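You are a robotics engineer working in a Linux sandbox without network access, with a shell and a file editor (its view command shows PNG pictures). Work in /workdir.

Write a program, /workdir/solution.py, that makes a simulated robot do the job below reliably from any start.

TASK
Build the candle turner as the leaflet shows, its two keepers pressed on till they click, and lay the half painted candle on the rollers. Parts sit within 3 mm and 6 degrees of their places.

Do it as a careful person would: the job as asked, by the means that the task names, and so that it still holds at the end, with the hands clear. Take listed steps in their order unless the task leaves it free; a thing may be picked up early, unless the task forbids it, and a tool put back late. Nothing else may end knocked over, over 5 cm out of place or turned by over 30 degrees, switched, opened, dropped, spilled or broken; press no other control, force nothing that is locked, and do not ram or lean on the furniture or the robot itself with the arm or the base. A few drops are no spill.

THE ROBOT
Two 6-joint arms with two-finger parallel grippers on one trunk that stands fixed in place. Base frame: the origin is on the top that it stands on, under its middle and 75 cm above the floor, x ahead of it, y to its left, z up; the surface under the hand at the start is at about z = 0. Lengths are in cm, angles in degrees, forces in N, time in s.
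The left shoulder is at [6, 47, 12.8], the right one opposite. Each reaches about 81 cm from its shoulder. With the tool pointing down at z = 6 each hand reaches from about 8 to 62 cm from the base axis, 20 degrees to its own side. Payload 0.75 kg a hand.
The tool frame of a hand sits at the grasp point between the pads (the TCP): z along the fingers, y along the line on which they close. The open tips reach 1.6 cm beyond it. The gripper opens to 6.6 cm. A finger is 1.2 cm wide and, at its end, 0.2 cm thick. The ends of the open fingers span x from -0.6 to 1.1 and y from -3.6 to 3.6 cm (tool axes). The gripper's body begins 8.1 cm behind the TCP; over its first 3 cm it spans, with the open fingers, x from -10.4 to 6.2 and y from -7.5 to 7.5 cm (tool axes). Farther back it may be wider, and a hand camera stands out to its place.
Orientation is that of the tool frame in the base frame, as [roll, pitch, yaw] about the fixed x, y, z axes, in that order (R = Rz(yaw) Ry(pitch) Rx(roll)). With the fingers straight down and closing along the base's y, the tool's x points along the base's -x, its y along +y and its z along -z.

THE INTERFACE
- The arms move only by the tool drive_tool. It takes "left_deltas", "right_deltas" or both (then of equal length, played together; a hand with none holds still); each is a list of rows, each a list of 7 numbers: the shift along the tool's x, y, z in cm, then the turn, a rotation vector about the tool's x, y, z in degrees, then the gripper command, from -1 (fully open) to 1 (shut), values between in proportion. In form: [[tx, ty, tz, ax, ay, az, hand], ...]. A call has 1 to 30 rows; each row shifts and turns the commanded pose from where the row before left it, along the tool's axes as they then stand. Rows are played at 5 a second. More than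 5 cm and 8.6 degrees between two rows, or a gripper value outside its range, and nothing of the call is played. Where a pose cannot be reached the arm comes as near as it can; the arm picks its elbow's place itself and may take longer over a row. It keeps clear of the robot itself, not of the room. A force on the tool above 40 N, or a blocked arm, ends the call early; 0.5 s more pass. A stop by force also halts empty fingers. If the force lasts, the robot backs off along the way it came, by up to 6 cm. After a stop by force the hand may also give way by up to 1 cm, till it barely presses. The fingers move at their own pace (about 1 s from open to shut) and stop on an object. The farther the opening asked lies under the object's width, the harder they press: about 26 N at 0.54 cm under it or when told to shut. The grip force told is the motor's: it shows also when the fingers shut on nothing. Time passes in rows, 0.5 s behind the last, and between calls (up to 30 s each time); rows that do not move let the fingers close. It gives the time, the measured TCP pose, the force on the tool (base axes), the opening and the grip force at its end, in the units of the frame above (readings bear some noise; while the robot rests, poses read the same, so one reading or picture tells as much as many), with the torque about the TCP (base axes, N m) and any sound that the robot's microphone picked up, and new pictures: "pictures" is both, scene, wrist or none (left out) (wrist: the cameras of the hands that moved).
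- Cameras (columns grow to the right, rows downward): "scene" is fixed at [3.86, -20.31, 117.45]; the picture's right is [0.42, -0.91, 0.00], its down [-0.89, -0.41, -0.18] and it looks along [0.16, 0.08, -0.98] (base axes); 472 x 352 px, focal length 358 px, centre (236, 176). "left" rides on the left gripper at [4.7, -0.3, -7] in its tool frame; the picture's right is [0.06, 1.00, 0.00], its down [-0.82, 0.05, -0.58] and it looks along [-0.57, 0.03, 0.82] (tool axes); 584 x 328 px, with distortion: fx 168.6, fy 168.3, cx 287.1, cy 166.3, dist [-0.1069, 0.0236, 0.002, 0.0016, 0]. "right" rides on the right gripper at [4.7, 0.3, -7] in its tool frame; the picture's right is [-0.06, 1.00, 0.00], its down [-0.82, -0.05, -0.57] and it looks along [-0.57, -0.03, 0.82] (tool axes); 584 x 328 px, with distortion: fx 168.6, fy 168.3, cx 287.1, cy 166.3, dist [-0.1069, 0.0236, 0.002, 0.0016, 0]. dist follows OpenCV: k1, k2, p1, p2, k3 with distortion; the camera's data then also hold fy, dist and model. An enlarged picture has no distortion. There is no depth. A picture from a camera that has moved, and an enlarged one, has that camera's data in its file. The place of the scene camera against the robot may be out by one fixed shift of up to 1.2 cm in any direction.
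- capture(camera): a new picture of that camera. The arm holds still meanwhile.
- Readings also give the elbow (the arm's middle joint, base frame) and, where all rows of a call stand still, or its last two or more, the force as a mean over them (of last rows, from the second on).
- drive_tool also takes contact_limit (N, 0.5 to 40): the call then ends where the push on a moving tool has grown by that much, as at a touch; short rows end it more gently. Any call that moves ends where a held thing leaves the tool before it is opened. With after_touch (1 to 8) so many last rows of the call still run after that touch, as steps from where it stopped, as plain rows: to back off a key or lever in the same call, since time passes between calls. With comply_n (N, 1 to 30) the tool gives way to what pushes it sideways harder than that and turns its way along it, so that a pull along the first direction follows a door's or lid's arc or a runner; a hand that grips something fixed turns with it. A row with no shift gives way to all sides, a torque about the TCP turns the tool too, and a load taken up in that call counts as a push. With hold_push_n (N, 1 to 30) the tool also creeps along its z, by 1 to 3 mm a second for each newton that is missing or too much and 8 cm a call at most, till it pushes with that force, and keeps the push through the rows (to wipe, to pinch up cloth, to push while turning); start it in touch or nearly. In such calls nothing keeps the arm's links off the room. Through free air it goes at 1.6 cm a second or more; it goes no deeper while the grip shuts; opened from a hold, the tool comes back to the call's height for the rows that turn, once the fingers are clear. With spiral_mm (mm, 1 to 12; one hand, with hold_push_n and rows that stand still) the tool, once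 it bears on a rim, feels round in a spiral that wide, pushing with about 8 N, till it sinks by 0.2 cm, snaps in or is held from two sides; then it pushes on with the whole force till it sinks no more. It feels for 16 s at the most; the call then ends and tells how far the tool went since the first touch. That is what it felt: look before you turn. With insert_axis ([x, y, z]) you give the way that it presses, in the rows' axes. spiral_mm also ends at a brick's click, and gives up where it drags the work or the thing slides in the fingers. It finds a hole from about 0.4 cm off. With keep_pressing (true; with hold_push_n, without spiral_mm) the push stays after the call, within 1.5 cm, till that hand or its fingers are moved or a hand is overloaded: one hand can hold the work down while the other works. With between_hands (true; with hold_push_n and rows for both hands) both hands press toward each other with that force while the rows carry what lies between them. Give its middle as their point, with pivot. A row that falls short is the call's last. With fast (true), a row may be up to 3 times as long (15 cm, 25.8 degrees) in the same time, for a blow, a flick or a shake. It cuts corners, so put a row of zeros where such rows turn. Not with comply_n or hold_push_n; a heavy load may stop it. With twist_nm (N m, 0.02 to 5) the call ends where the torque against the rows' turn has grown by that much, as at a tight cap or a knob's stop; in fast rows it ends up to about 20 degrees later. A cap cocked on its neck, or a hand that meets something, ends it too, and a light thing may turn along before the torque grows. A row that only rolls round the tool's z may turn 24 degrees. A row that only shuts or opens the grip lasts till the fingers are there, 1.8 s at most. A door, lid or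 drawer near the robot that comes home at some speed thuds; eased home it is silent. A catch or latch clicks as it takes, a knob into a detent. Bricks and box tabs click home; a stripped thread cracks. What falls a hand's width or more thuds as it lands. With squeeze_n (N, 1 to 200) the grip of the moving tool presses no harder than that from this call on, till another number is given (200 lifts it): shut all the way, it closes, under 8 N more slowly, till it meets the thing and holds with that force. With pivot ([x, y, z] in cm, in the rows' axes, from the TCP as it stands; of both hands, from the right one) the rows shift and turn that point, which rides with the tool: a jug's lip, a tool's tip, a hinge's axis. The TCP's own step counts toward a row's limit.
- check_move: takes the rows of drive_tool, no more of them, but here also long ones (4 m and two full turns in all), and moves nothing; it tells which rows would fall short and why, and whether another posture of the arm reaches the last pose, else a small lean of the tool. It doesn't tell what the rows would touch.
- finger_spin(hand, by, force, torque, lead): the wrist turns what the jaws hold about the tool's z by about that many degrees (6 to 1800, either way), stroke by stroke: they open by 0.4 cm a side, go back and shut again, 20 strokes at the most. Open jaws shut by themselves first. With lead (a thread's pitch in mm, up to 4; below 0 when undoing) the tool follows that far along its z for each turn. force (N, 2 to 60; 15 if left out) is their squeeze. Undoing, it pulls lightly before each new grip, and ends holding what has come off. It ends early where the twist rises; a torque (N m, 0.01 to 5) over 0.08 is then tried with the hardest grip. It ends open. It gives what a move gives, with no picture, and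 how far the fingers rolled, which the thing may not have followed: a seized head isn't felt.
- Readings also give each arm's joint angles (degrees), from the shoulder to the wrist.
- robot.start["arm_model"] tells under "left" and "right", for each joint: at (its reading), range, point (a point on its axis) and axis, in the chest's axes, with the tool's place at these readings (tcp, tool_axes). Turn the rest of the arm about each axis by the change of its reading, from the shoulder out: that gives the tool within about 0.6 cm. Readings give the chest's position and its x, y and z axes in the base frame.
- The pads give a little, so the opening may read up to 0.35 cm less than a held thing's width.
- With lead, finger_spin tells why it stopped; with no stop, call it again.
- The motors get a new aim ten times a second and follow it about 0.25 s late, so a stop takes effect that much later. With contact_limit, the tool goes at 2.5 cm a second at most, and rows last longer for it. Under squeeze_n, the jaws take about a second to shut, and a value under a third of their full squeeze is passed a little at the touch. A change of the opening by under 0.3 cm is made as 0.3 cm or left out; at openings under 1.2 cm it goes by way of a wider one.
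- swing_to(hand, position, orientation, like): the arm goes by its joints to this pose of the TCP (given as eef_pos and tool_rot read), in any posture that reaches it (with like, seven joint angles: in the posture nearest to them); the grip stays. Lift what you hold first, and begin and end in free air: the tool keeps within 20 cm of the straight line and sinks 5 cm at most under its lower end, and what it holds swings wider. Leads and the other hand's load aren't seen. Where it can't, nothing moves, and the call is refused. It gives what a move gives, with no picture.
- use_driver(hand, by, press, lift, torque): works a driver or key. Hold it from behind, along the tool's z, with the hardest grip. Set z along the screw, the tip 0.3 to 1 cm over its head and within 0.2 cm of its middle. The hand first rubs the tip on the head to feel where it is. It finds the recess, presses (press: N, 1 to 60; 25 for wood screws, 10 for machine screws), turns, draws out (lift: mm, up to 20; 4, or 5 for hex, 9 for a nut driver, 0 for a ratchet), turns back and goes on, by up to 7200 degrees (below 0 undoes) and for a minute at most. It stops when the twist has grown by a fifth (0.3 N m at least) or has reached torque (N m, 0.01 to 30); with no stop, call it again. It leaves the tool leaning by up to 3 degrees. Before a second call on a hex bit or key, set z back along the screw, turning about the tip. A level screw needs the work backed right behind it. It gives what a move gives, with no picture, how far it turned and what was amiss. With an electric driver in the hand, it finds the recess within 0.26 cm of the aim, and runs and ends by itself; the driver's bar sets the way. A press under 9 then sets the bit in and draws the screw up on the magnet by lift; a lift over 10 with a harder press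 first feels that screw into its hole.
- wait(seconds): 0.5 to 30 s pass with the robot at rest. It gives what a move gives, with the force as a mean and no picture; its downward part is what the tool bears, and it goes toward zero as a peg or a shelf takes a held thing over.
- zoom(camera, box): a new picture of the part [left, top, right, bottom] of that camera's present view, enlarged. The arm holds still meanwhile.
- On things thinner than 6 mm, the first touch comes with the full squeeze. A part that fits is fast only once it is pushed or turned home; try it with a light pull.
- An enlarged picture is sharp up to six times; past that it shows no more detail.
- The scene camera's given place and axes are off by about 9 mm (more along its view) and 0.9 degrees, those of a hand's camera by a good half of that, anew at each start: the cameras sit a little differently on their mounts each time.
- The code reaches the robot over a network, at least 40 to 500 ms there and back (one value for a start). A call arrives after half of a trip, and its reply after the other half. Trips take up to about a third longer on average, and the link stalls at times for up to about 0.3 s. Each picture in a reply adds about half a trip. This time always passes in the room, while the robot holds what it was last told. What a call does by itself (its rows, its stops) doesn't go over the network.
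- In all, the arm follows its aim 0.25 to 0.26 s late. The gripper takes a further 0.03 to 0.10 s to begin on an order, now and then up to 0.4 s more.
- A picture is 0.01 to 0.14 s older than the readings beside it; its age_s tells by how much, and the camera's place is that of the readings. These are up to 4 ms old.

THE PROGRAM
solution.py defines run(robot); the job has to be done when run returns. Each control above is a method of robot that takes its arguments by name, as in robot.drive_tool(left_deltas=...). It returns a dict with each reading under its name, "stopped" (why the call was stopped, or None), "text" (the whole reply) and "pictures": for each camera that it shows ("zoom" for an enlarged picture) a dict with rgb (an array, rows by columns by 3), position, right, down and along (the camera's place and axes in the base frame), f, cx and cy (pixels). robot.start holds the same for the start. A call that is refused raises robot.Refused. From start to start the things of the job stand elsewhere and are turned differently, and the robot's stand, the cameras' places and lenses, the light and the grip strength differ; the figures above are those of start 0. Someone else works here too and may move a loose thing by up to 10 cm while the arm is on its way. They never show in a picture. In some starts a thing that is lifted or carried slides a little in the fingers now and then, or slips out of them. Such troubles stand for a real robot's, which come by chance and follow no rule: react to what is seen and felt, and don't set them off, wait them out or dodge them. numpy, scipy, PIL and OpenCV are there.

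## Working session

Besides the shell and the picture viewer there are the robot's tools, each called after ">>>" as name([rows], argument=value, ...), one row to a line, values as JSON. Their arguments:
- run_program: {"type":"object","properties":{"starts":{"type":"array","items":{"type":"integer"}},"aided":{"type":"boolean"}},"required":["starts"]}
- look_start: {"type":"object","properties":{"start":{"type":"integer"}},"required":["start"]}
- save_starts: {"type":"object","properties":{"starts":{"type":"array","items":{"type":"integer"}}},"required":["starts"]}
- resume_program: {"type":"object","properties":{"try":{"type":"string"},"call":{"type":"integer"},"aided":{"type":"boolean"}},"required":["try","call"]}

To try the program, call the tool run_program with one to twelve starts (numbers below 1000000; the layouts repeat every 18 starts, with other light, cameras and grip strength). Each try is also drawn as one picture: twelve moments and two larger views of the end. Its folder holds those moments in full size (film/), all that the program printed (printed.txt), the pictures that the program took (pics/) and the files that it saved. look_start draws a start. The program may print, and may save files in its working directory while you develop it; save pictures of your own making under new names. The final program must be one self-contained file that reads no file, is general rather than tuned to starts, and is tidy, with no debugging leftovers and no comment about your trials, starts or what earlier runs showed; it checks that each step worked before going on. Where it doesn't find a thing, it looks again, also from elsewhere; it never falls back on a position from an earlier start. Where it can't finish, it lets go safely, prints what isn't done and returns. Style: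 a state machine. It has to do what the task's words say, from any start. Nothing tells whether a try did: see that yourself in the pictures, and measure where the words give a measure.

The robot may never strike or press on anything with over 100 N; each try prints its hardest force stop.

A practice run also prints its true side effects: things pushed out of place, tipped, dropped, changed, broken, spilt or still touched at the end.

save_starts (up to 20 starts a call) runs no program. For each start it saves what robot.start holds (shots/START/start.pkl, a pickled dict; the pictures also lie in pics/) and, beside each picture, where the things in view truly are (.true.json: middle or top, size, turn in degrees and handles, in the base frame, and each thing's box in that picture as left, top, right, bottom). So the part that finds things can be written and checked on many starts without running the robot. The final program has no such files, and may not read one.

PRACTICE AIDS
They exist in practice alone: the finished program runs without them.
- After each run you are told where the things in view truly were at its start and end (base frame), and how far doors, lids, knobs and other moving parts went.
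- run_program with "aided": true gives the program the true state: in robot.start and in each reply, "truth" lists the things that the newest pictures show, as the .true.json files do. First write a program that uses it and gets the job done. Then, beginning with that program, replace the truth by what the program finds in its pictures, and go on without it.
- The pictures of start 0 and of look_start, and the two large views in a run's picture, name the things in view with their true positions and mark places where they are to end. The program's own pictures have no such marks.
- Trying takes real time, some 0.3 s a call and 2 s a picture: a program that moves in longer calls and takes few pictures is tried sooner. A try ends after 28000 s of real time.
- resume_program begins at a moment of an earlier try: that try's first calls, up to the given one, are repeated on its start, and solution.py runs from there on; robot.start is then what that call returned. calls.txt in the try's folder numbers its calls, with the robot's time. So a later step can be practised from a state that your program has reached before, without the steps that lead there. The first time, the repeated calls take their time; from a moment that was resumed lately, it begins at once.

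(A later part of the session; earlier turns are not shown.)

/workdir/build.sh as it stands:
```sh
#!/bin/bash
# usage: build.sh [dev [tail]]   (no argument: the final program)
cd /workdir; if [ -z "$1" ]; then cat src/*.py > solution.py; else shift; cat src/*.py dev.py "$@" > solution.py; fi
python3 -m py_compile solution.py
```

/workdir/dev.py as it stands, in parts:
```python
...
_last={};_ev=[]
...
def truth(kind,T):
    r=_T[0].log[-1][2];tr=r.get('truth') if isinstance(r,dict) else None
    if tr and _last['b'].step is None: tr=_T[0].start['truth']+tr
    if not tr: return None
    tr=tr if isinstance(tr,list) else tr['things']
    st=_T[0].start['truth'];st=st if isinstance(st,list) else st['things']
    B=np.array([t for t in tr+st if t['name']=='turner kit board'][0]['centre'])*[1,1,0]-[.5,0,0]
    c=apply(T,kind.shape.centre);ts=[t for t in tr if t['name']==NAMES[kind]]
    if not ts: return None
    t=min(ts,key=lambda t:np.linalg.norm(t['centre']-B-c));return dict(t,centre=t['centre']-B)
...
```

```bash
cd /workdir && cat src/c_models.py; python3 - <<'E'
import re
s=open('dev.py').read()
old="    B=np.array([t for t in tr+st if t['name']=='turner kit board'][0]['centre'])*[1,1,0]-[.5,0,0]\n"
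new="""    bs=[t for t in tr+st if t['name']=='turner kit board']
    if bs: _last['B']=np.array(bs[0]['centre'])*[1,1,0]-[.5,0,0]
    if 'B' not in _last: return None
    B=_last['B']
"""
assert old in s
open('dev.py','w').write(s.replace(old,new))
E
./build.sh dev && wc -l solution.py
```

```text
# ----------------------------------------------------------------------------- the kit

# The kit's frame lies on the table under the middle of the turner's base: x away from the
# robot, y to its left. Posts and keepers are long in their x, the other parts in their y.
BOARD_TOP, BASE_TOP, SOCKET_FLOOR = 0.9, 2.7, 1.5
BOARD_X, BOARD_Y = both(17, 0.5), both(38)
SIDES = (-1, 1)


def pin(x, y, foot, top, radius):
    return [rod("steel", 2, (foot, top - radius / 3), radius, (x, y)),
            rod("steel", 2, (top - radius / 3, top), radius, (x, y), radius * 0.68)]


def rack(marks, y, floor, top):
    """A bar whose teeth and notches take turns between the marks."""
    return [block("wood", marks[i:i + 2], both(0.4, y), (BOARD_TOP, floor if i % 2 else top))
            for i in range(len(marks) - 1)]


def base_shape():
    """The turner's base with its well, its slots and its pins."""
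    solids = [block("wood", both(6), both(11.2), (BOARD_TOP, BASE_TOP)),
              rod("wood", 2, (SOCKET_FLOOR, BASE_TOP), 1.55, (-4, -8.8), cut=True)]
    for s in SIDES:
        solids += [block("wood", both(2.83, 1.5), both(0.73, 8.5 * s), (SOCKET_FLOOR, BASE_TOP), cut=True),
                   *pin(-4, 2.5 + 5.5 * s, BASE_TOP, 4.3, 0.4)]
    return Shape(*solids)


def board_shape():
    """The board with its holders, and the table with the leaflet and the towel."""
    solids = [block("mat", both(16.93, 0.5), both(37.93), (BOARD_TOP - 0.01, BOARD_TOP)),
              block("table", BOARD_X, BOARD_Y, (0, BOARD_TOP - 0.01), lines=False),
              block("table", (-45, 38), (-41, 90), (-1, 0), lines=False),
              Solid("unknown", 1, both(21.5), [(0, 19.2), (26.5, 38.4), (26.5, 40), (0, 40)], lines=False),
              block("unknown", (-9, 17), (44, 80), (0, 0.3), lines=False)]
    for s in SIDES:
        solids += [*rack((-11.8, -11, -9, -5, -3, -2.2), 24 + 5 * s, 2.1, 2.9),
                   *rack((-6, -5.15, -2.85, -2), -22.75 + 3.25 * s, 1.65, 2.6)]
        for t in SIDES:
            solids += [block("wood", (4.1 * s, 6.9 * s), (11.3 * t, 12.1 * t), (BOARD_TOP, 1.4)),
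                       block("wood", (6.1 * s, 6.9 * s), (9.3 * t, 11.3 * t), (BOARD_TOP, 1.4)),
                       block("wood", (3, 7), (17.5 * s + 0.8 * t, 17.5 * s + 1.4 * t), (BOARD_TOP, 1.7))]
    return Shape(*solids)


def post_shape():
    solids = [block("wood", both(2.8), both(0.7), (0, 6.1))]
    for s in SIDES:
        notch = [(4.75, -0.15), (4.97, -0.325), (6.1, -0.325), (6.1, 0.325), (4.97, 0.325), (4.75, 0.15)]
        mouth = [(5.85, -0.325), (6.1, -0.46), (6.1, 0.46), (5.85, 0.325)]
        solids += [Solid("wood", 1, both(0.7), np.array(o) + [0, 1.1 * s], cut=True) for o in (notch, mouth)]
        solids += pin(2.2 * s, 0, 6.1, 6.9, 0.25)
    return Shape(*solids)


def roller_shape(material, knob):
    solids = [rod(material, 1, both(7.2), 0.9), rod("steel", 1, both(7.6), 0.42),
              rod("steel", 1, (-9.9 if knob else -9.4, 9.4), 0.27)]
    return Shape(*solids, *[rod("pink", 1, (-11.2, -9.9), 1.4)] * knob)


class Kind:
    """A sort of part.

    grips: where it may be pinched, as (point, closing axis, width, drawback).
    stances: the axes that may point up when it lies about, each with the number of quarter
    turns in the hand that stand it upright. spin: the axis that it is round about.
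    twin: whether a half turn about its upright axis leaves it as it was.
    beds: where the board's holders take it.
    """

    def __init__(self, shape, grips, stances, spin=None, twin=False, beds=()):
        self.shape, self.grips, self.stances, self.spin, self.twin = shape, grips, stances, spin, twin
        self.beds = [pose(p) for p in beds]
        self.points, self.normals, self.materials = shape.surface(0.5)
        k = np.random.default_rng(0).permutation(len(self.points))[:120]
        self.marks = self.points[k], self.normals[k], self.materials[k]
        self.hull = np.r_[self.points[k], shape.corners[::3]]

    def tidy(self, T):
        """Takes out the turn about a round part's axis, which cannot be told."""
        if self.spin is None or abs(T[2, :3] @ self.spin) > 0.9:
            return T
        axis = T[:3, :3] @ self.spin
        x = unit(np.cross(axis, EZ))
        return pose(T[:3, 3], np.c_[x, axis, np.cross(x, axis)] if self.spin[1] else np.c_[x, np.cross(axis, x), axis])

    def turns(self, T):
        """The quarter turns that the part needs when it lies at T."""
        up = T[2, :3]
        return max(self.stances, key=lambda s: np.r_[np.abs(up[:2]), up[2]] @ s[0])[1]

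    def hypotheses(self, tumbled):
        """The upward axes to look for."""
        return [up for up, turns in self.stances if turns == 0 or tumbled or self.spin is EZ and turns == 1]

    def alike(self, T):
        """The poses at which the part fills the same space as at T."""
        angles = range(0, 360, 15) if self.spin is EZ else (0, 180) if self.twin else (0,)
        return [T @ pose(R=turn(EZ, a)) for a in angles]


def round_grips(width, middle):
    return [((0, middle + y, -0.15), EX, width, 0.3 * abs(y)) for y in (0, -1.5, 1.5, -3, 3)]


BOARD, BASE = board_shape(), base_shape()
POST = Kind(post_shape(), [((0, 0, 3.2), EY, 1.4, 0), ((0, 0, 3.2), EX, 5.6, 3)],
            [(EZ, 0), (EY, 1), (EX, 1)], twin=True, beds=[(5, 17.5 * s, BOARD_TOP) for s in SIDES])
PLAIN_ROLLER = Kind(roller_shape("grey", False), round_grips(1.8, 0), [(EZ, 0)], spin=EY, twin=True,
                    beds=[(-4, 24, 3)])
DRIVE_ROLLER = Kind(roller_shape("rubber", True), round_grips(1.8, -0.5), [(EZ, 0)], spin=EY, beds=[(-10, 24.5, 3)])
KEEPER = Kind(Shape(block("walnut", both(2.9), both(0.8), (0, 1.6))),
              [((0, 0, 0.9), EY, 1.6, 0), ((0, 0, 0.9), EX, 5.8, 3), ((0, 0, 0.8), EZ, 1.6, 1)],
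              [(EZ, 0), (EY, 1), (EX, 1), (-EZ, 2)], twin=True)
REST = Kind(Shape(block("walnut", both(1.1), both(7), (0, 1.8)), block("felt", both(1.1), both(7), (1.8, 3))),
            [((0, y, 1.2), EX, 2.2, 0.4 * abs(y)) for y in (0, -2, 2)] + [((0, 0, 1.5), EZ, 3.0, 0)],
            [(EZ, 0), (EY, 1), (EX, 2), (-EZ, 2)], twin=True)
POT = Kind(Shape(rod("pink", 2, (0, 2.7), 1.5), rod("lid", 2, (2.7, 3.6), 1.6)),
           [((0, 0, 2.0), turn(EZ, a) @ EX, 3.0, 0) for a in range(0, 180, 15)] + [((0, 0, 1.8), EZ, 3.6, 1)],
           [(EZ, 0), (EY, 1), (-EZ, 2)], spin=EZ)
CANDLE = Kind(Shape(rod("mint", 1, (1.9, 7.1), 1.1), rod("wax", 1, (-3.5, 1.9), 1.1),
                    rod("wax", 1, (-3.5, -4.7), 1.1, end_radius=0.92),
                    rod("wax", 1, (-4.7, -6.2), 0.92, end_radius=0.16), rod("wax", 1, (-6.2, -7.1), 0.12)),
              round_grips(2.2, 0.7), [(EZ, 0)], spin=EY, beds=[(-4, -24.6, 2.75)])


class Step:
    """One seat to fill, given in the base's frame.

    The part may first touch `entry` above its seat, and is let go `drop` above it. Before
    that it is looked at `aside` from there, where both it and the seat show well. A part that stays
    behind is pushed with the force `firm`, and from the try `feel` on it may feel round for
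    the way in. A part that clicks goes `on` the part of an earlier step.
    """

    def __init__(self, name, kind, seat, entry, aside=(0, 0), drop=0.0, firm=0, feel=np.inf, on=None):
        self.name, self.kind, self.seat, self.entry = name, kind, pose(seat), entry
        self.aside, self.drop, self.firm, self.feel, self.on = np.r_[aside, 0], drop, firm, feel, on
        self.part, self.clicked = None, False
        self.tries = self.presses = self.setbacks = 0


def leaflet():
    """The steps in the leaflet's order; the base is in its place already."""
    posts = [Step(side + " post", POST, (1.5, y, SOCKET_FLOOR), 1.2, (0, 0.65 * y), feel=4)
             for side, y in (("right", -8.5), ("left", 8.5))]
    return [*posts,
            Step("drive roller", DRIVE_ROLLER, (0.4, 0, 6.55), 1.5, drop=0.1),
            Step("plain roller", PLAIN_ROLLER, (2.6, 0, 6.55), 1.5, drop=0.8),
            Step("right keeper", KEEPER, (1.5, -8.5, 7.6), 0.7, (0, -3), firm=5, feel=2, on=posts[0]),
            Step("left keeper", KEEPER, (1.5, 8.5, 7.6), 0.7, (0, 3), firm=5, feel=2, on=posts[1]),
            Step("hand rest", REST, (-4, 2.5, BASE_TOP), 1.55, firm=6, feel=1),
            Step("lacquer pot", POT, (-4, -8.8, SOCKET_FLOOR), 1.2, feel=1),
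            Step("candle", CANDLE, (1.5, -0.25, 8.22), 0.5, drop=0.05)]


# ----------------------------------------------------------------------------- the robot's shape

OPEN = 6.6
PINCH, TIP = np.array([0.37, 0, 1.3]), np.array([0.37, 0, 1.6])
STAND = Shape(rod("unknown", 2, (0, 3), 6, lines=False), rod("unknown", 2, (3, 30), 3, lines=False),
              *[rod("unknown", 2, (0, height), radius, (6, 47 * s), lines=False)
                for height, radius in ((2, 11), (8.5, 7.3), (18, 5.5)) for s in SIDES])
PALM = Shape(block("finger", both(3), both(7.5), (-12, -8.1)), block("finger", both(3.5), both(4), (-22, -12)),
             block("finger", (3, 6.4), both(2), (-10, -6.3)),
             block("finger", (-10.4, -3), both(4.5), (-13, -8.1))).surface(1.6)[0]
BACKDROP = Shape(block("light", both(200), both(200), (10, 11), lines=False))


def finger_shape(opening):
    """Both fingers in the tool's frame."""
    def ring(s, x0, x1, y0, y1):
        y0, y1 = s * (0.505 * opening + y0), s * (0.505 * opening + y1)
        return [(x0, y0), (x1, y0), (x1, y1), (x0, y1)]

    tips = [Solid("finger", 2, (-2.4, 1.6), [ring(s, -1.66, 1.65, 0.41, 1.86), ring(s, -0.14, 0.89, -0.01, 0.06)])
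            for s in SIDES]
    roots = [Solid("finger", 2, (-8.1, -2.4), [ring(s, -3.2, 3.4, 0.6, 3.6), ring(s, -1.8, 2.0, 0.35, 2.3)],
                   lines=False) for s in SIDES]
    return Shape(*tips, *roots)


def finger_points(opening):
    """Points along the fingers' edges, closest together at the tips."""
    solids = finger_shape(opening).solids
    t = (1 - np.linspace(0, 1, 6) ** 1.7)[:, None, None]
    return np.concatenate([(s.corners[:4] * (1 - t) + s.corners[4:] * t).reshape(-1, 3) for s in solids])


2031 solution.py
```

>>> run_program(starts=[42,48,55,60,66,56,57,58,59,62,63,69], aided=true)

```text
start 42: the program ran to its end; ended at 378 s after 282 calls; force stops 0; side effects: none; picture: runs/021_start42/film.png
truly, at the start (base frame, cm): end post middle [38.0, 1.0, 4.4], turned -90.0 degrees; end post middle [38.0, -34.0, 4.4], turned -90.0 degrees; plain roller middle [29.0, 7.5, 3.0], turned -180.0 degrees; drive roller middle [22.9, 7.1, 3.0], turned 0.0 degrees; hand rest middle [11.4, -12.8, 2.0], turned -137.0 degrees; half painted candle middle [29.0, -41.1, 2.8], turned 0.0 degrees; lacquer pot middle [13.0, -34.7, 1.5], turned 104.0 degrees; axle keeper middle [32.7, 14.1, 1.7], turned -178.0 degrees; axle keeper middle [40.2, -44.1, 1.7], turned 125.0 degrees; tea towel middle [37.2, 45.0, 0.3], its own corners [[48.6, 61.7, 0.1], [48.1, 61.5, 0.3], [48.2, 60.9, 0.4], [48.2, 60.4, 0.6]], 26% lying open; turner base middle [33.0, -16.5, 2.6], turned -90.0 degrees; turner kit board middle [33.5, -16.5, 1.5], turned -90.0 degrees
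truly, at the end (base frame, cm): end post middle [34.5, -8.0, 5.0], turned -90.0 degrees; end post middle [34.5, -25.0, 5.0], turned -90.0 degrees; plain roller middle [35.6, -16.4, 6.6], turned 0.0 degrees; drive roller middle [33.4, -17.3, 6.6], turned 180.0 degrees; hand rest middle [28.9, -13.9, 4.2], turned -90.0 degrees; half painted candle middle [29.0, -41.1, 2.8], turned 0.0 degrees; lacquer pot middle [13.0, -34.7, 1.5], turned 104.0 degrees; axle keeper middle [34.5, -8.0, 8.5], turned -90.0 degrees; axle keeper middle [34.5, -25.0, 8.5], turned 90.0 degrees; tea towel middle [37.2, 45.0, 0.3], its own corners [[48.6, 61.7, 0.1], [48.1, 61.5, 0.3], [48.2, 60.9, 0.4], [48.2, 60.4, 0.6]], 26% lying open; turner base middle [33.0, -16.5, 2.6], turned -90.0 degrees; turner kit board middle [33.5, -16.5, 1.5], turned -90.0 degrees
solution.py:1206: RuntimeWarning: invalid value encountered in divide
  return (self.odds[materials, v, u] * shown).sum(1) / (0.7 * shown.sum(1) + 0.3 * facing.sum(1))
Not done: lacquer pot
Not done: candle
retries ['left post:bring', 'hand rest:find', 'lacquer pot:find', 'lacquer pot:find', 'lacquer pot:choose', 'lacquer pot:find', 'lacquer pot:find', 'lacquer pot:choose']

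start 48: the program ran to its end; ended at 425 s after 327 calls; force stops 0; side effects: none; picture: runs/021_start48/film.png
truly, at the start (base frame, cm): end post middle [43.0, 6.0, 4.4], turned -90.0 degrees; end post middle [43.0, -29.0, 4.4], turned -90.0 degrees; plain roller middle [34.0, 12.5, 3.0], turned -180.0 degrees; drive roller middle [28.0, 12.1, 3.0], turned 2.0 degrees; hand rest middle [17.2, -10.6, 1.5], turned -84.0 degrees; half painted candle middle [34.0, -36.1, 2.8], turned 0.0 degrees; lacquer pot middle [17.5, -36.7, 1.5], turned -95.0 degrees; axle keeper middle [49.4, 16.2, 1.7], turned -136.0 degrees; axle keeper middle [50.3, -39.9, 1.7], turned 159.0 degrees; tea towel middle [42.1, 50.0, 0.3], its own corners [[53.6, 66.7, 0.1], [53.1, 66.5, 0.3], [53.2, 65.9, 0.4], [53.2, 65.4, 0.6]], 26% lying open; turner base middle [38.0, -11.5, 2.6], turned -90.0 degrees; turner kit board middle [38.5, -11.5, 1.5], turned -90.0 degrees
truly, at the end (base frame, cm): end post middle [39.5, -3.0, 5.0], turned 90.0 degrees; end post middle [39.5, -20.0, 5.0], turned -90.0 degrees; plain roller middle [40.6, -11.6, 6.6], turned 180.0 degrees; drive roller middle [38.4, -12.4, 6.6], turned 0.0 degrees; hand rest middle [33.9, -9.1, 4.2], turned -90.0 degrees; half painted candle middle [34.0, -36.1, 2.8], turned 0.0 degrees; lacquer pot middle [17.5, -36.7, 1.5], turned -95.0 degrees; axle keeper middle [39.5, -3.0, 8.5], turned -90.0 degrees; axle keeper middle [39.5, -20.0, 8.5], turned 90.0 degrees; tea towel middle [42.1, 50.0, 0.3], its own corners [[53.6, 66.7, 0.1], [53.1, 66.5, 0.3], [53.2, 65.9, 0.4], [53.2, 65.4, 0.6]], 26% lying open
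Not done: lacquer pot
Not done: candle
retries ['right post:bring', 'right keeper:bring', 'left keeper:bring', 'lacquer pot:find', 'lacquer pot:find', 'lacquer pot:choose', 'lacquer pot:find', 'lacquer pot:find', 'lacquer pot:choose']

start 55: the program ran to its end; ended at 498 s after 270 calls; force stops 0; side effects: none; picture: runs/021_start55/film.png
truly, at the start (base frame, cm): end post middle [43.0, 6.0, 4.4], turned -90.0 degrees; end post middle [43.0, -29.0, 4.4], turned -90.0 degrees; plain roller middle [34.1, 12.5, 3.0], turned 180.0 degrees; drive roller middle [28.0, 12.1, 3.0], turned 2.0 degrees; hand rest middle [23.7, -17.4, 2.4], turned 14.0 degrees; half painted candle middle [33.9, -36.1, 2.8], turned 0.0 degrees; lacquer pot middle [17.6, -26.6, 1.5], turned -89.0 degrees; axle keeper middle [45.5, 16.5, 1.7], turned 151.0 degrees; axle keeper middle [48.8, -40.7, 1.7], turned 102.0 degrees; turner base middle [38.0, -11.5, 2.6], turned -90.0 degrees; turner kit board middle [38.5, -11.5, 1.5], turned -90.0 degrees; turner leaflet middle [67.0, -11.5, 13.3], turned -90.0 degrees
truly, at the end (base frame, cm): end post middle [39.5, -3.0, 5.0], turned 90.0 degrees; end post middle [39.4, -20.0, 5.0], turned -90.0 degrees; plain roller middle [40.6, -11.6, 6.6], turned 180.0 degrees; drive roller middle [38.3, -12.5, 6.6], turned 0.0 degrees; hand rest middle [34.0, -8.9, 4.2], turned 90.0 degrees; half painted candle middle [39.5, -11.8, 8.2], turned 0.0 degrees; lacquer pot middle [34.0, -20.2, 3.3], turned 30.0 degrees; axle keeper middle [39.5, -3.0, 8.5], turned -90.0 degrees; axle keeper middle [39.4, -20.0, 8.5], turned 90.0 degrees; tea towel middle [42.2, 50.0, 0.3], its own corners [[53.6, 66.7, 0.1], [53.1,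 66.5, 0.3], [53.2, 65.8, 0.4], [53.2, 65.4, 0.6]], 26% lying open
retries []

start 60: the program ran to its end; ended at 667 s after 404 calls; force stops 0; side effects: none; picture: runs/021_start60/film.png
truly, at the start (base frame, cm): end post middle [38.0, 1.0, 4.4], turned -90.0 degrees; end post middle [38.0, -34.0, 4.4], turned -90.0 degrees; plain roller middle [29.1, 7.5, 3.0], turned 180.0 degrees; drive roller middle [22.9, 7.1, 3.0], turned 0.0 degrees; hand rest middle [11.4, -12.8, 2.0], turned -137.0 degrees; half painted candle middle [28.9, -41.1, 2.8], turned 0.0 degrees; lacquer pot middle [12.9, -34.7, 1.5], turned 104.0 degrees; axle keeper middle [32.7, 14.1, 1.7], turned -178.0 degrees; axle keeper middle [40.2, -44.1, 1.7], turned 125.0 degrees; tea towel middle [37.2, 45.0, 0.3], its own corners [[48.6, 61.7, 0.1], [48.1, 61.5, 0.3], [48.2, 60.8, 0.4], [48.2, 60.4, 0.6]], 26% lying open; turner base middle [33.0, -16.5, 2.6], turned -90.0 degrees; turner kit board middle [33.5, -16.5, 1.5], turned -90.0 degrees; turner leaflet middle [62.0, -16.5, 13.3], turned -90.0 degrees
truly, at the end (base frame, cm): end post middle [34.5, -8.1, 5.0], turned -90.0 degrees; end post middle [34.6, -25.1, 5.0], turned -90.0 degrees; plain roller middle [35.6, -16.6, 6.6], turned -180.0 degrees; drive roller middle [33.4, -17.5, 6.6], turned 0.0 degrees; hand rest middle [29.0, -14.1, 4.2], turned -90.0 degrees; half painted candle middle [29.0, -41.2, 2.8], turned 0.0 degrees; lacquer pot middle [12.9, -34.7, 1.5], turned 104.0 degrees; axle keeper middle [34.5, -8.1, 8.5], turned -90.0 degrees; axle keeper middle [34.6, -25.1, 8.5], turned 90.0 degrees; tea towel middle [37.2, 45.0, 0.3], its own corners [[48.6, 61.7, 0.1], [48.1, 61.5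, 0.3], [48.2, 60.8, 0.4], [48.2, 60.4, 0.6]], 26% lying open; turner base middle [33.0, -16.6, 2.6], turned -90.0 degrees; turner kit board middle [33.5, -16.6, 1.5], turned -90.0 degrees
Not done: lacquer pot
Not done: candle
retries ['right keeper:bring', 'left keeper:find', 'left keeper:find', 'left keeper:find', 'left keeper:find', 'left keeper:find', 'left keeper:find', 'left keeper:find', 'left keeper:find', 'left keeper:find', 'left keeper:find', 'left keeper:find', 'lacquer pot:find', 'lacquer pot:find', 'lacquer pot:choose', 'lacquer pot:find', 'lacquer pot:find', 'lacquer pot:choose']

start 66: the program ran to its end; ended at 504 s after 331 calls; force stops 0; side effects: none; picture: runs/021_start66/film.png
truly, at the start (base frame, cm): end post middle [43.0, 6.0, 4.4], turned -90.0 degrees; end post middle [43.0, -29.0, 4.4], turned -90.0 degrees; plain roller middle [34.1, 12.5, 3.0], turned 180.0 degrees; drive roller middle [28.0, 12.1, 3.0], turned 2.0 degrees; hand rest middle [17.2, -10.6, 1.5], turned -84.0 degrees; half painted candle middle [33.9, -36.1, 2.8], turned 0.0 degrees; lacquer pot middle [17.5, -36.7, 1.5], turned -95.0 degrees; axle keeper middle [49.4, 16.2, 1.7], turned -136.0 degrees; axle keeper middle [50.3, -39.9, 1.7], turned 159.0 degrees; tea towel middle [42.2, 50.0, 0.3], its own corners [[53.6, 66.7, 0.1], [53.1, 66.5, 0.3], [53.2, 65.8, 0.4], [53.2, 65.4, 0.6]], 26% lying open; turner base middle [38.0, -11.5, 2.6], turned -90.0 degrees; turner kit board middle [38.5, -11.5, 1.5], turned -90.0 degrees; turner leaflet middle [67.0, -11.5, 13.3], turned -90.0 degrees
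truly, at the end (base frame, cm): end post middle [39.6, -2.9, 5.0], turned 90.0 degrees; end post middle [39.6, -19.9, 5.0], turned -90.0 degrees; plain roller middle [40.7, -11.5, 6.6], turned -180.0 degrees; drive roller middle [38.5, -12.3, 6.6], turned -180.0 degrees; hand rest middle [34.1, -8.9, 4.2], turned -90.0 degrees; half painted candle middle [33.9, -36.1, 2.8], turned 0.0 degrees; lacquer pot middle [17.5, -36.7, 1.5], turned -95.0 degrees; axle keeper middle [39.6, -2.9, 8.5], turned -90.0 degrees; axle keeper middle [39.6, -19.9, 8.5], turned 90.0 degrees; tea towel middle [42.2, 50.0, 0.3], its own corners [[53.6, 66.7, 0.1], [53.1, 66.5, 0.3], [53.2, 65.8, 0.4], [53.2, 65.4, 0.6]], 26% lying open
Not done: lacquer pot
Not done: candle
retries ['left post:bring', 'left post:bring', 'right keeper:bring', 'lacquer pot:find', 'lacquer pot:find', 'lacquer pot:choose', 'lacquer pot:find', 'lacquer pot:find', 'lacquer pot:choose']

start 56: the program ran to its end; ended at 407 s after 273 calls; force stops 0; side effects: none; picture: runs/021_start56/film.png
truly, at the start (base frame, cm): end post middle [43.0, 6.0, 4.4], turned -90.0 degrees; end post middle [43.0, -29.0, 4.4], turned -90.0 degrees; plain roller middle [34.1, 12.5, 3.0], turned 180.0 degrees; drive roller middle [28.0, 12.1, 3.0], turned 2.0 degrees; hand rest middle [11.3, -2.5, 1.5], turned 123.0 degrees; half painted candle middle [33.9, -36.1, 2.8], turned 0.0 degrees; lacquer pot middle [26.0, -2.9, 2.7], turned -64.0 degrees; axle keeper middle [45.9, 19.6, 1.7], turned 121.0 degrees; axle keeper middle [41.4, -41.4, 1.7], turned 93.0 degrees; turner base middle [38.0, -11.5, 2.6], turned -90.0 degrees; turner kit board middle [38.5, -11.5, 1.5], turned -90.0 degrees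; turner leaflet middle [67.0, -11.5, 13.3], turned -90.0 degrees
truly, at the end (base frame, cm): end post middle [39.5, -3.0, 5.0], turned 90.0 degrees; end post middle [39.5, -20.0, 5.0], turned -90.0 degrees; plain roller middle [40.6, -11.6, 6.6], turned -180.0 degrees; drive roller middle [38.4, -12.5, 6.6], turned 0.0 degrees; hand rest middle [34.0, -8.9, 4.2], turned -90.0 degrees; half painted candle middle [39.5, -11.8, 8.2], turned 0.0 degrees; lacquer pot middle [34.0, -20.2, 3.3], turned -108.0 degrees; axle keeper middle [39.5, -3.0, 8.5], turned -90.0 degrees; axle keeper middle [39.5, -20.0, 8.5], turned 90.0 degrees; tea towel middle [42.2, 50.0, 0.3], its own corners [[53.6, 66.7, 0.1], [53.1, 66.5, 0.3], [53.2, 65.8, 0.4], [53.2, 65.4, 0.6]], 26% lying open
retries []

start 57: the program ran to its end; ended at 650 s after 277 calls; force stops 0; side effects: none; picture: runs/021_start57/film.png
truly, at the start (base frame, cm): end post middle [43.0, 6.0, 4.4], turned -90.0 degrees; end post middle [43.0, -29.0, 4.4], turned -90.0 degrees; plain roller middle [34.1, 12.5, 3.0], turned 180.0 degrees; drive roller middle [27.9, 12.1, 3.0], turned 0.0 degrees; hand rest middle [19.6, -12.2, 2.2], turned 49.0 degrees; half painted candle middle [33.9, -36.1, 2.8], turned 0.0 degrees; lacquer pot middle [15.8, -29.0, 1.8], turned 124.0 degrees; axle keeper middle [39.5, 14.9, 1.7], turned 95.0 degrees; axle keeper middle [48.3, -40.9, 1.7], turned 49.0 degrees; turner base middle [38.0, -11.5, 2.6], turned -90.0 degrees; turner kit board middle [38.5, -11.5, 1.5], turned -90.0 degrees; turner leaflet middle [67.0, -11.5, 13.3], turned -90.0 degrees
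truly, at the end (base frame, cm): end post middle [49.0, -15.8, 4.4], turned 120.0 degrees; end post middle [39.2, -22.4, 5.0], turned -90.0 degrees; plain roller middle [33.4, 10.1, 3.0], turned 0.0 degrees; drive roller middle [27.4, 9.7, 3.0], turned 0.0 degrees; hand rest middle [18.6, -14.3, 2.1], turned 47.0 degrees; half painted candle middle [33.6, -38.5, 2.8], turned 0.0 degrees; lacquer pot middle [15.8, -29.0, 1.8], turned 124.0 degrees; axle keeper middle [38.9, 12.6, 1.7], turned 96.0 degrees; axle keeper middle [48.1, -43.2, 1.7], turned 49.0 degrees; tea towel middle [42.2, 50.0, 0.3], its own corners [[53.6, 66.7, 0.1], [53.1, 66.5, 0.3], [53.2, 65.8, 0.4], [53.2, 65.4, 0.6]], 26% lying open
Not done: left post
Not done: drive roller
Not done: plain roller
Not done: right keeper
Not done: left keeper
Not done: hand rest
Not done: lacquer pot
Not done: candle
retries ['left post:bring', 'left post:bring', 'left post:bring', 'left post:put_back', 'left post:bring', 'left post:bring', 'left post:bring', 'left post:put_back', 'left post:bring', 'left post:bring', 'left post:bring', 'left post:put_back']

start 58: the program ran to its end; ended at 352 s after 245 calls; force stops 0; side effects: none; picture: runs/021_start58/film.png
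truly, at the start (base frame, cm): end post middle [43.0, 1.0, 4.4], turned -90.0 degrees; end post middle [43.0, -34.0, 4.4], turned -90.0 degrees; plain roller middle [34.1, 7.5, 3.0], turned 180.0 degrees; drive roller middle [28.0, 7.1, 3.0], turned 2.0 degrees; hand rest middle [24.0, -19.7, 2.4], turned -135.0 degrees; half painted candle middle [33.9, -41.1, 2.8], turned 0.0 degrees; lacquer pot middle [23.3, -4.3, 2.7], turned -70.0 degrees; axle keeper middle [41.2, 10.7, 1.7], turned 139.0 degrees; axle keeper middle [52.5, -40.6, 1.7], turned 160.0 degrees; turner base middle [38.0, -16.5, 2.6], turned -90.0 degrees; turner kit board middle [38.5, -16.5, 1.5], turned -90.0 degrees; turner leaflet middle [67.0, -16.5, 13.3], turned -90.0 degrees
truly, at the end (base frame, cm): end post middle [39.5, -8.0, 5.0], turned -90.0 degrees; end post middle [39.5, -25.0, 5.0], turned -90.0 degrees; plain roller middle [40.5, -16.6, 6.6], turned -180.0 degrees; drive roller middle [38.4, -17.3, 6.6], turned 0.0 degrees; hand rest middle [34.0, -13.9, 4.2], turned -90.0 degrees; half painted candle middle [39.4, -16.8, 8.3], turned 0.0 degrees; lacquer pot middle [34.1, -25.2, 3.3], turned -116.0 degrees; axle keeper middle [39.5, -8.0, 8.5], turned -90.0 degrees; axle keeper middle [39.5, -25.0, 8.5], turned 90.0 degrees; tea towel middle [42.2, 45.0, 0.3], its own corners [[53.6, 61.7, 0.1], [53.1, 61.5, 0.3], [53.2, 60.8, 0.4], [53.2, 60.4, 0.6]], 26% lying open; turner base middle [38.0, -16.5, 2.6], turned -90.0 degrees
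retries []

start 59: the program ran to its end; ended at 443 s after 272 calls; force stops 0; side effects: none; picture: runs/021_start59/film.png
truly, at the start (base frame, cm): end post middle [43.0, 6.0, 4.4], turned -90.0 degrees; end post middle [43.0, -29.0, 4.4], turned -90.0 degrees; plain roller middle [34.1, 12.5, 3.0], turned 180.0 degrees; drive roller middle [28.0, 12.1, 3.0], turned 2.0 degrees; hand rest middle [14.9, -0.1, 1.5], turned 99.0 degrees; half painted candle middle [33.9, -36.1, 2.8], turned 0.0 degrees; lacquer pot middle [17.9, -13.7, 1.8], turned -153.0 degrees; axle keeper middle [50.1, 15.3, 1.7], turned -12.0 degrees; axle keeper middle [39.1, -35.1, 1.7], turned -34.0 degrees; turner base middle [38.0, -11.5, 2.6], turned -90.0 degrees; turner kit board middle [38.5, -11.5, 1.5], turned -90.0 degrees; turner leaflet middle [66.9, -11.3, 13.3], turned -90.0 degrees
truly, at the end (base frame, cm): end post middle [39.5, -3.0, 5.0], turned 90.0 degrees; end post middle [39.5, -20.0, 5.0], turned -90.0 degrees; plain roller middle [40.6, -11.6, 6.6], turned 180.0 degrees; drive roller middle [38.4, -12.5, 6.6], turned 0.0 degrees; hand rest middle [34.0, -9.0, 4.2], turned 90.0 degrees; half painted candle middle [39.5, -11.8, 8.2], turned 0.0 degrees; lacquer pot middle [33.9, -20.4, 3.3], turned 146.0 degrees; axle keeper middle [39.5, -3.0, 8.5], turned 90.0 degrees; axle keeper middle [39.5, -20.0, 8.5], turned -90.0 degrees; tea towel middle [42.2, 50.0, 0.3], its own corners [[53.6, 66.7, 0.1], [53.1, 66.5, 0.3], [53.2, 65.8, 0.4], [53.2, 65.4, 0.6]], 26% lying open
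retries ['hand rest:bring']

start 62: the program ran to its end; ended at 423 s after 288 calls; force stops 0; side effects: none; picture: runs/021_start62/film.png
truly, at the start (base frame, cm): end post middle [43.0, 6.0, 4.4], turned -90.0 degrees; end post middle [43.0, -29.0, 4.4], turned -90.0 degrees; plain roller middle [34.0, 12.5, 3.0], turned -180.0 degrees; drive roller middle [28.0, 12.1, 3.0], turned 2.0 degrees; hand rest middle [17.1, 0.0, 2.0], turned -147.0 degrees; half painted candle middle [34.0, -36.1, 2.8], turned 0.0 degrees; lacquer pot middle [17.1, -22.8, 1.8], turned 11.0 degrees; axle keeper middle [52.3, 11.2, 1.7], turned 90.0 degrees; axle keeper middle [42.5, -39.2, 1.7], turned 14.0 degrees; turner base middle [38.0, -11.5, 2.6], turned -90.0 degrees; turner kit board middle [38.5, -11.5, 1.5], turned -90.0 degrees; turner leaflet middle [67.1, -11.0, 13.3], turned -90.0 degrees
truly, at the end (base frame, cm): end post middle [39.5, -3.0, 5.0], turned 90.0 degrees; end post middle [39.5, -20.0, 5.0], turned -90.0 degrees; plain roller middle [40.6, -11.5, 6.6], turned 180.0 degrees; drive roller middle [38.3, -12.3, 6.6], turned 0.0 degrees; hand rest middle [34.0, -9.1, 4.2], turned -90.0 degrees; half painted candle middle [39.5, -11.8, 8.2], turned 0.0 degrees; lacquer pot middle [33.9, -20.4, 3.3], turned -34.0 degrees; axle keeper middle [39.5, -3.0, 8.5], turned -90.0 degrees; axle keeper middle [39.5, -20.0, 8.5], turned 90.0 degrees; tea towel middle [42.1, 50.0, 0.3], its own corners [[53.6, 66.7, 0.1], [53.1, 66.5, 0.3], [53.2, 65.9, 0.4], [53.2, 65.4, 0.6]], 26% lying open
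retries ['left post:bring', 'candle:find']

start 63: the program ran to its end; ended at 500 s after 335 calls; force stops 0; side effects: none; picture: runs/021_start63/film.png
truly, at the start (base frame, cm): end post middle [43.0, 6.0, 4.4], turned -90.0 degrees; end post middle [43.0, -29.0, 4.4], turned -90.0 degrees; plain roller middle [34.1, 12.5, 3.0], turned 180.0 degrees; drive roller middle [28.0, 12.1, 3.0], turned 2.0 degrees; hand rest middle [15.0, -14.3, 1.5], turned -106.0 degrees; half painted candle middle [33.9, -36.1, 2.8], turned 0.0 degrees; lacquer pot middle [22.1, -26.9, 2.7], turned 142.0 degrees; axle keeper middle [40.0, 15.8, 1.7], turned 50.0 degrees; axle keeper middle [41.8, -34.2, 1.7], turned 47.0 degrees; turner base middle [38.0, -11.5, 2.6], turned -90.0 degrees; turner kit board middle [38.5, -11.5, 1.5], turned -90.0 degrees
truly, at the end (base frame, cm): end post middle [39.4, -3.1, 5.0], turned 90.0 degrees; end post middle [39.4, -20.1, 5.0], turned -90.0 degrees; plain roller middle [40.5, -11.7, 6.6], turned 0.0 degrees; drive roller middle [38.3, -12.6, 6.6], turned 0.0 degrees; hand rest middle [33.9, -9.1, 4.2], turned -90.0 degrees; half painted candle middle [39.4, -11.9, 8.2], turned 0.0 degrees; lacquer pot middle [34.0, -20.4, 3.3], turned 113.0 degrees; axle keeper middle [39.4, -3.1, 8.5], turned -90.0 degrees; axle keeper middle [39.4, -20.1, 8.5], turned 90.0 degrees; tea towel middle [42.2, 50.0, 0.3], its own corners [[53.6, 66.7, 0.1], [53.1, 66.5, 0.3], [53.2, 65.8, 0.4], [53.2, 65.4, 0.6]], 26% lying open
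retries ['left keeper:find', 'left keeper:find', 'left keeper:bring', 'hand rest:bring', 'candle:find']

start 69: the program ran to its end; ended at 430 s after 274 calls; force stops 0; side effects: none; picture: runs/021_start69/film.png
truly, at the start (base frame, cm): end post middle [43.0, 6.0, 4.4], turned -90.0 degrees; end post middle [43.0, -29.0, 4.4], turned -90.0 degrees; plain roller middle [34.0, 12.5, 3.0], turned -180.0 degrees; drive roller middle [28.0, 12.1, 3.0], turned 180.0 degrees; hand rest middle [19.9, -11.9, 2.2], turned -132.0 degrees; half painted candle middle [34.0, -36.1, 2.8], turned 0.0 degrees; lacquer pot middle [10.7, -19.5, 1.8], turned 88.0 degrees; axle keeper middle [42.4, 18.4, 1.7], turned 41.0 degrees; axle keeper middle [51.0, -35.0, 1.7], turned 130.0 degrees; turner base middle [38.0, -11.5, 2.6], turned -90.0 degrees; turner kit board middle [38.5, -11.5, 1.5], turned -90.0 degrees; turner leaflet middle [67.0, -11.5, 13.3], turned -90.0 degrees
truly, at the end (base frame, cm): end post middle [39.5, -3.0, 5.0], turned 90.0 degrees; end post middle [39.5, -20.0, 5.0], turned -90.0 degrees; plain roller middle [40.6, -11.5, 6.6], turned 180.0 degrees; drive roller middle [38.4, -12.4, 6.6], turned 180.0 degrees; hand rest middle [34.0, -9.0, 4.2], turned -90.0 degrees; half painted candle middle [39.5, -11.8, 8.2], turned 0.0 degrees; lacquer pot middle [34.0, -20.3, 3.3], turned 29.0 degrees; axle keeper middle [39.5, -3.0, 8.5], turned -90.0 degrees; axle keeper middle [39.5, -20.0, 8.5], turned 89.0 degrees; tea towel middle [42.1, 50.0, 0.3], its own corners [[53.6, 66.7, 0.1], [53.1, 66.5, 0.3], [53.2, 65.9, 0.4], [53.2, 65.4, 0.6]], 26% lying open
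retries ['drive roller:bring']
```

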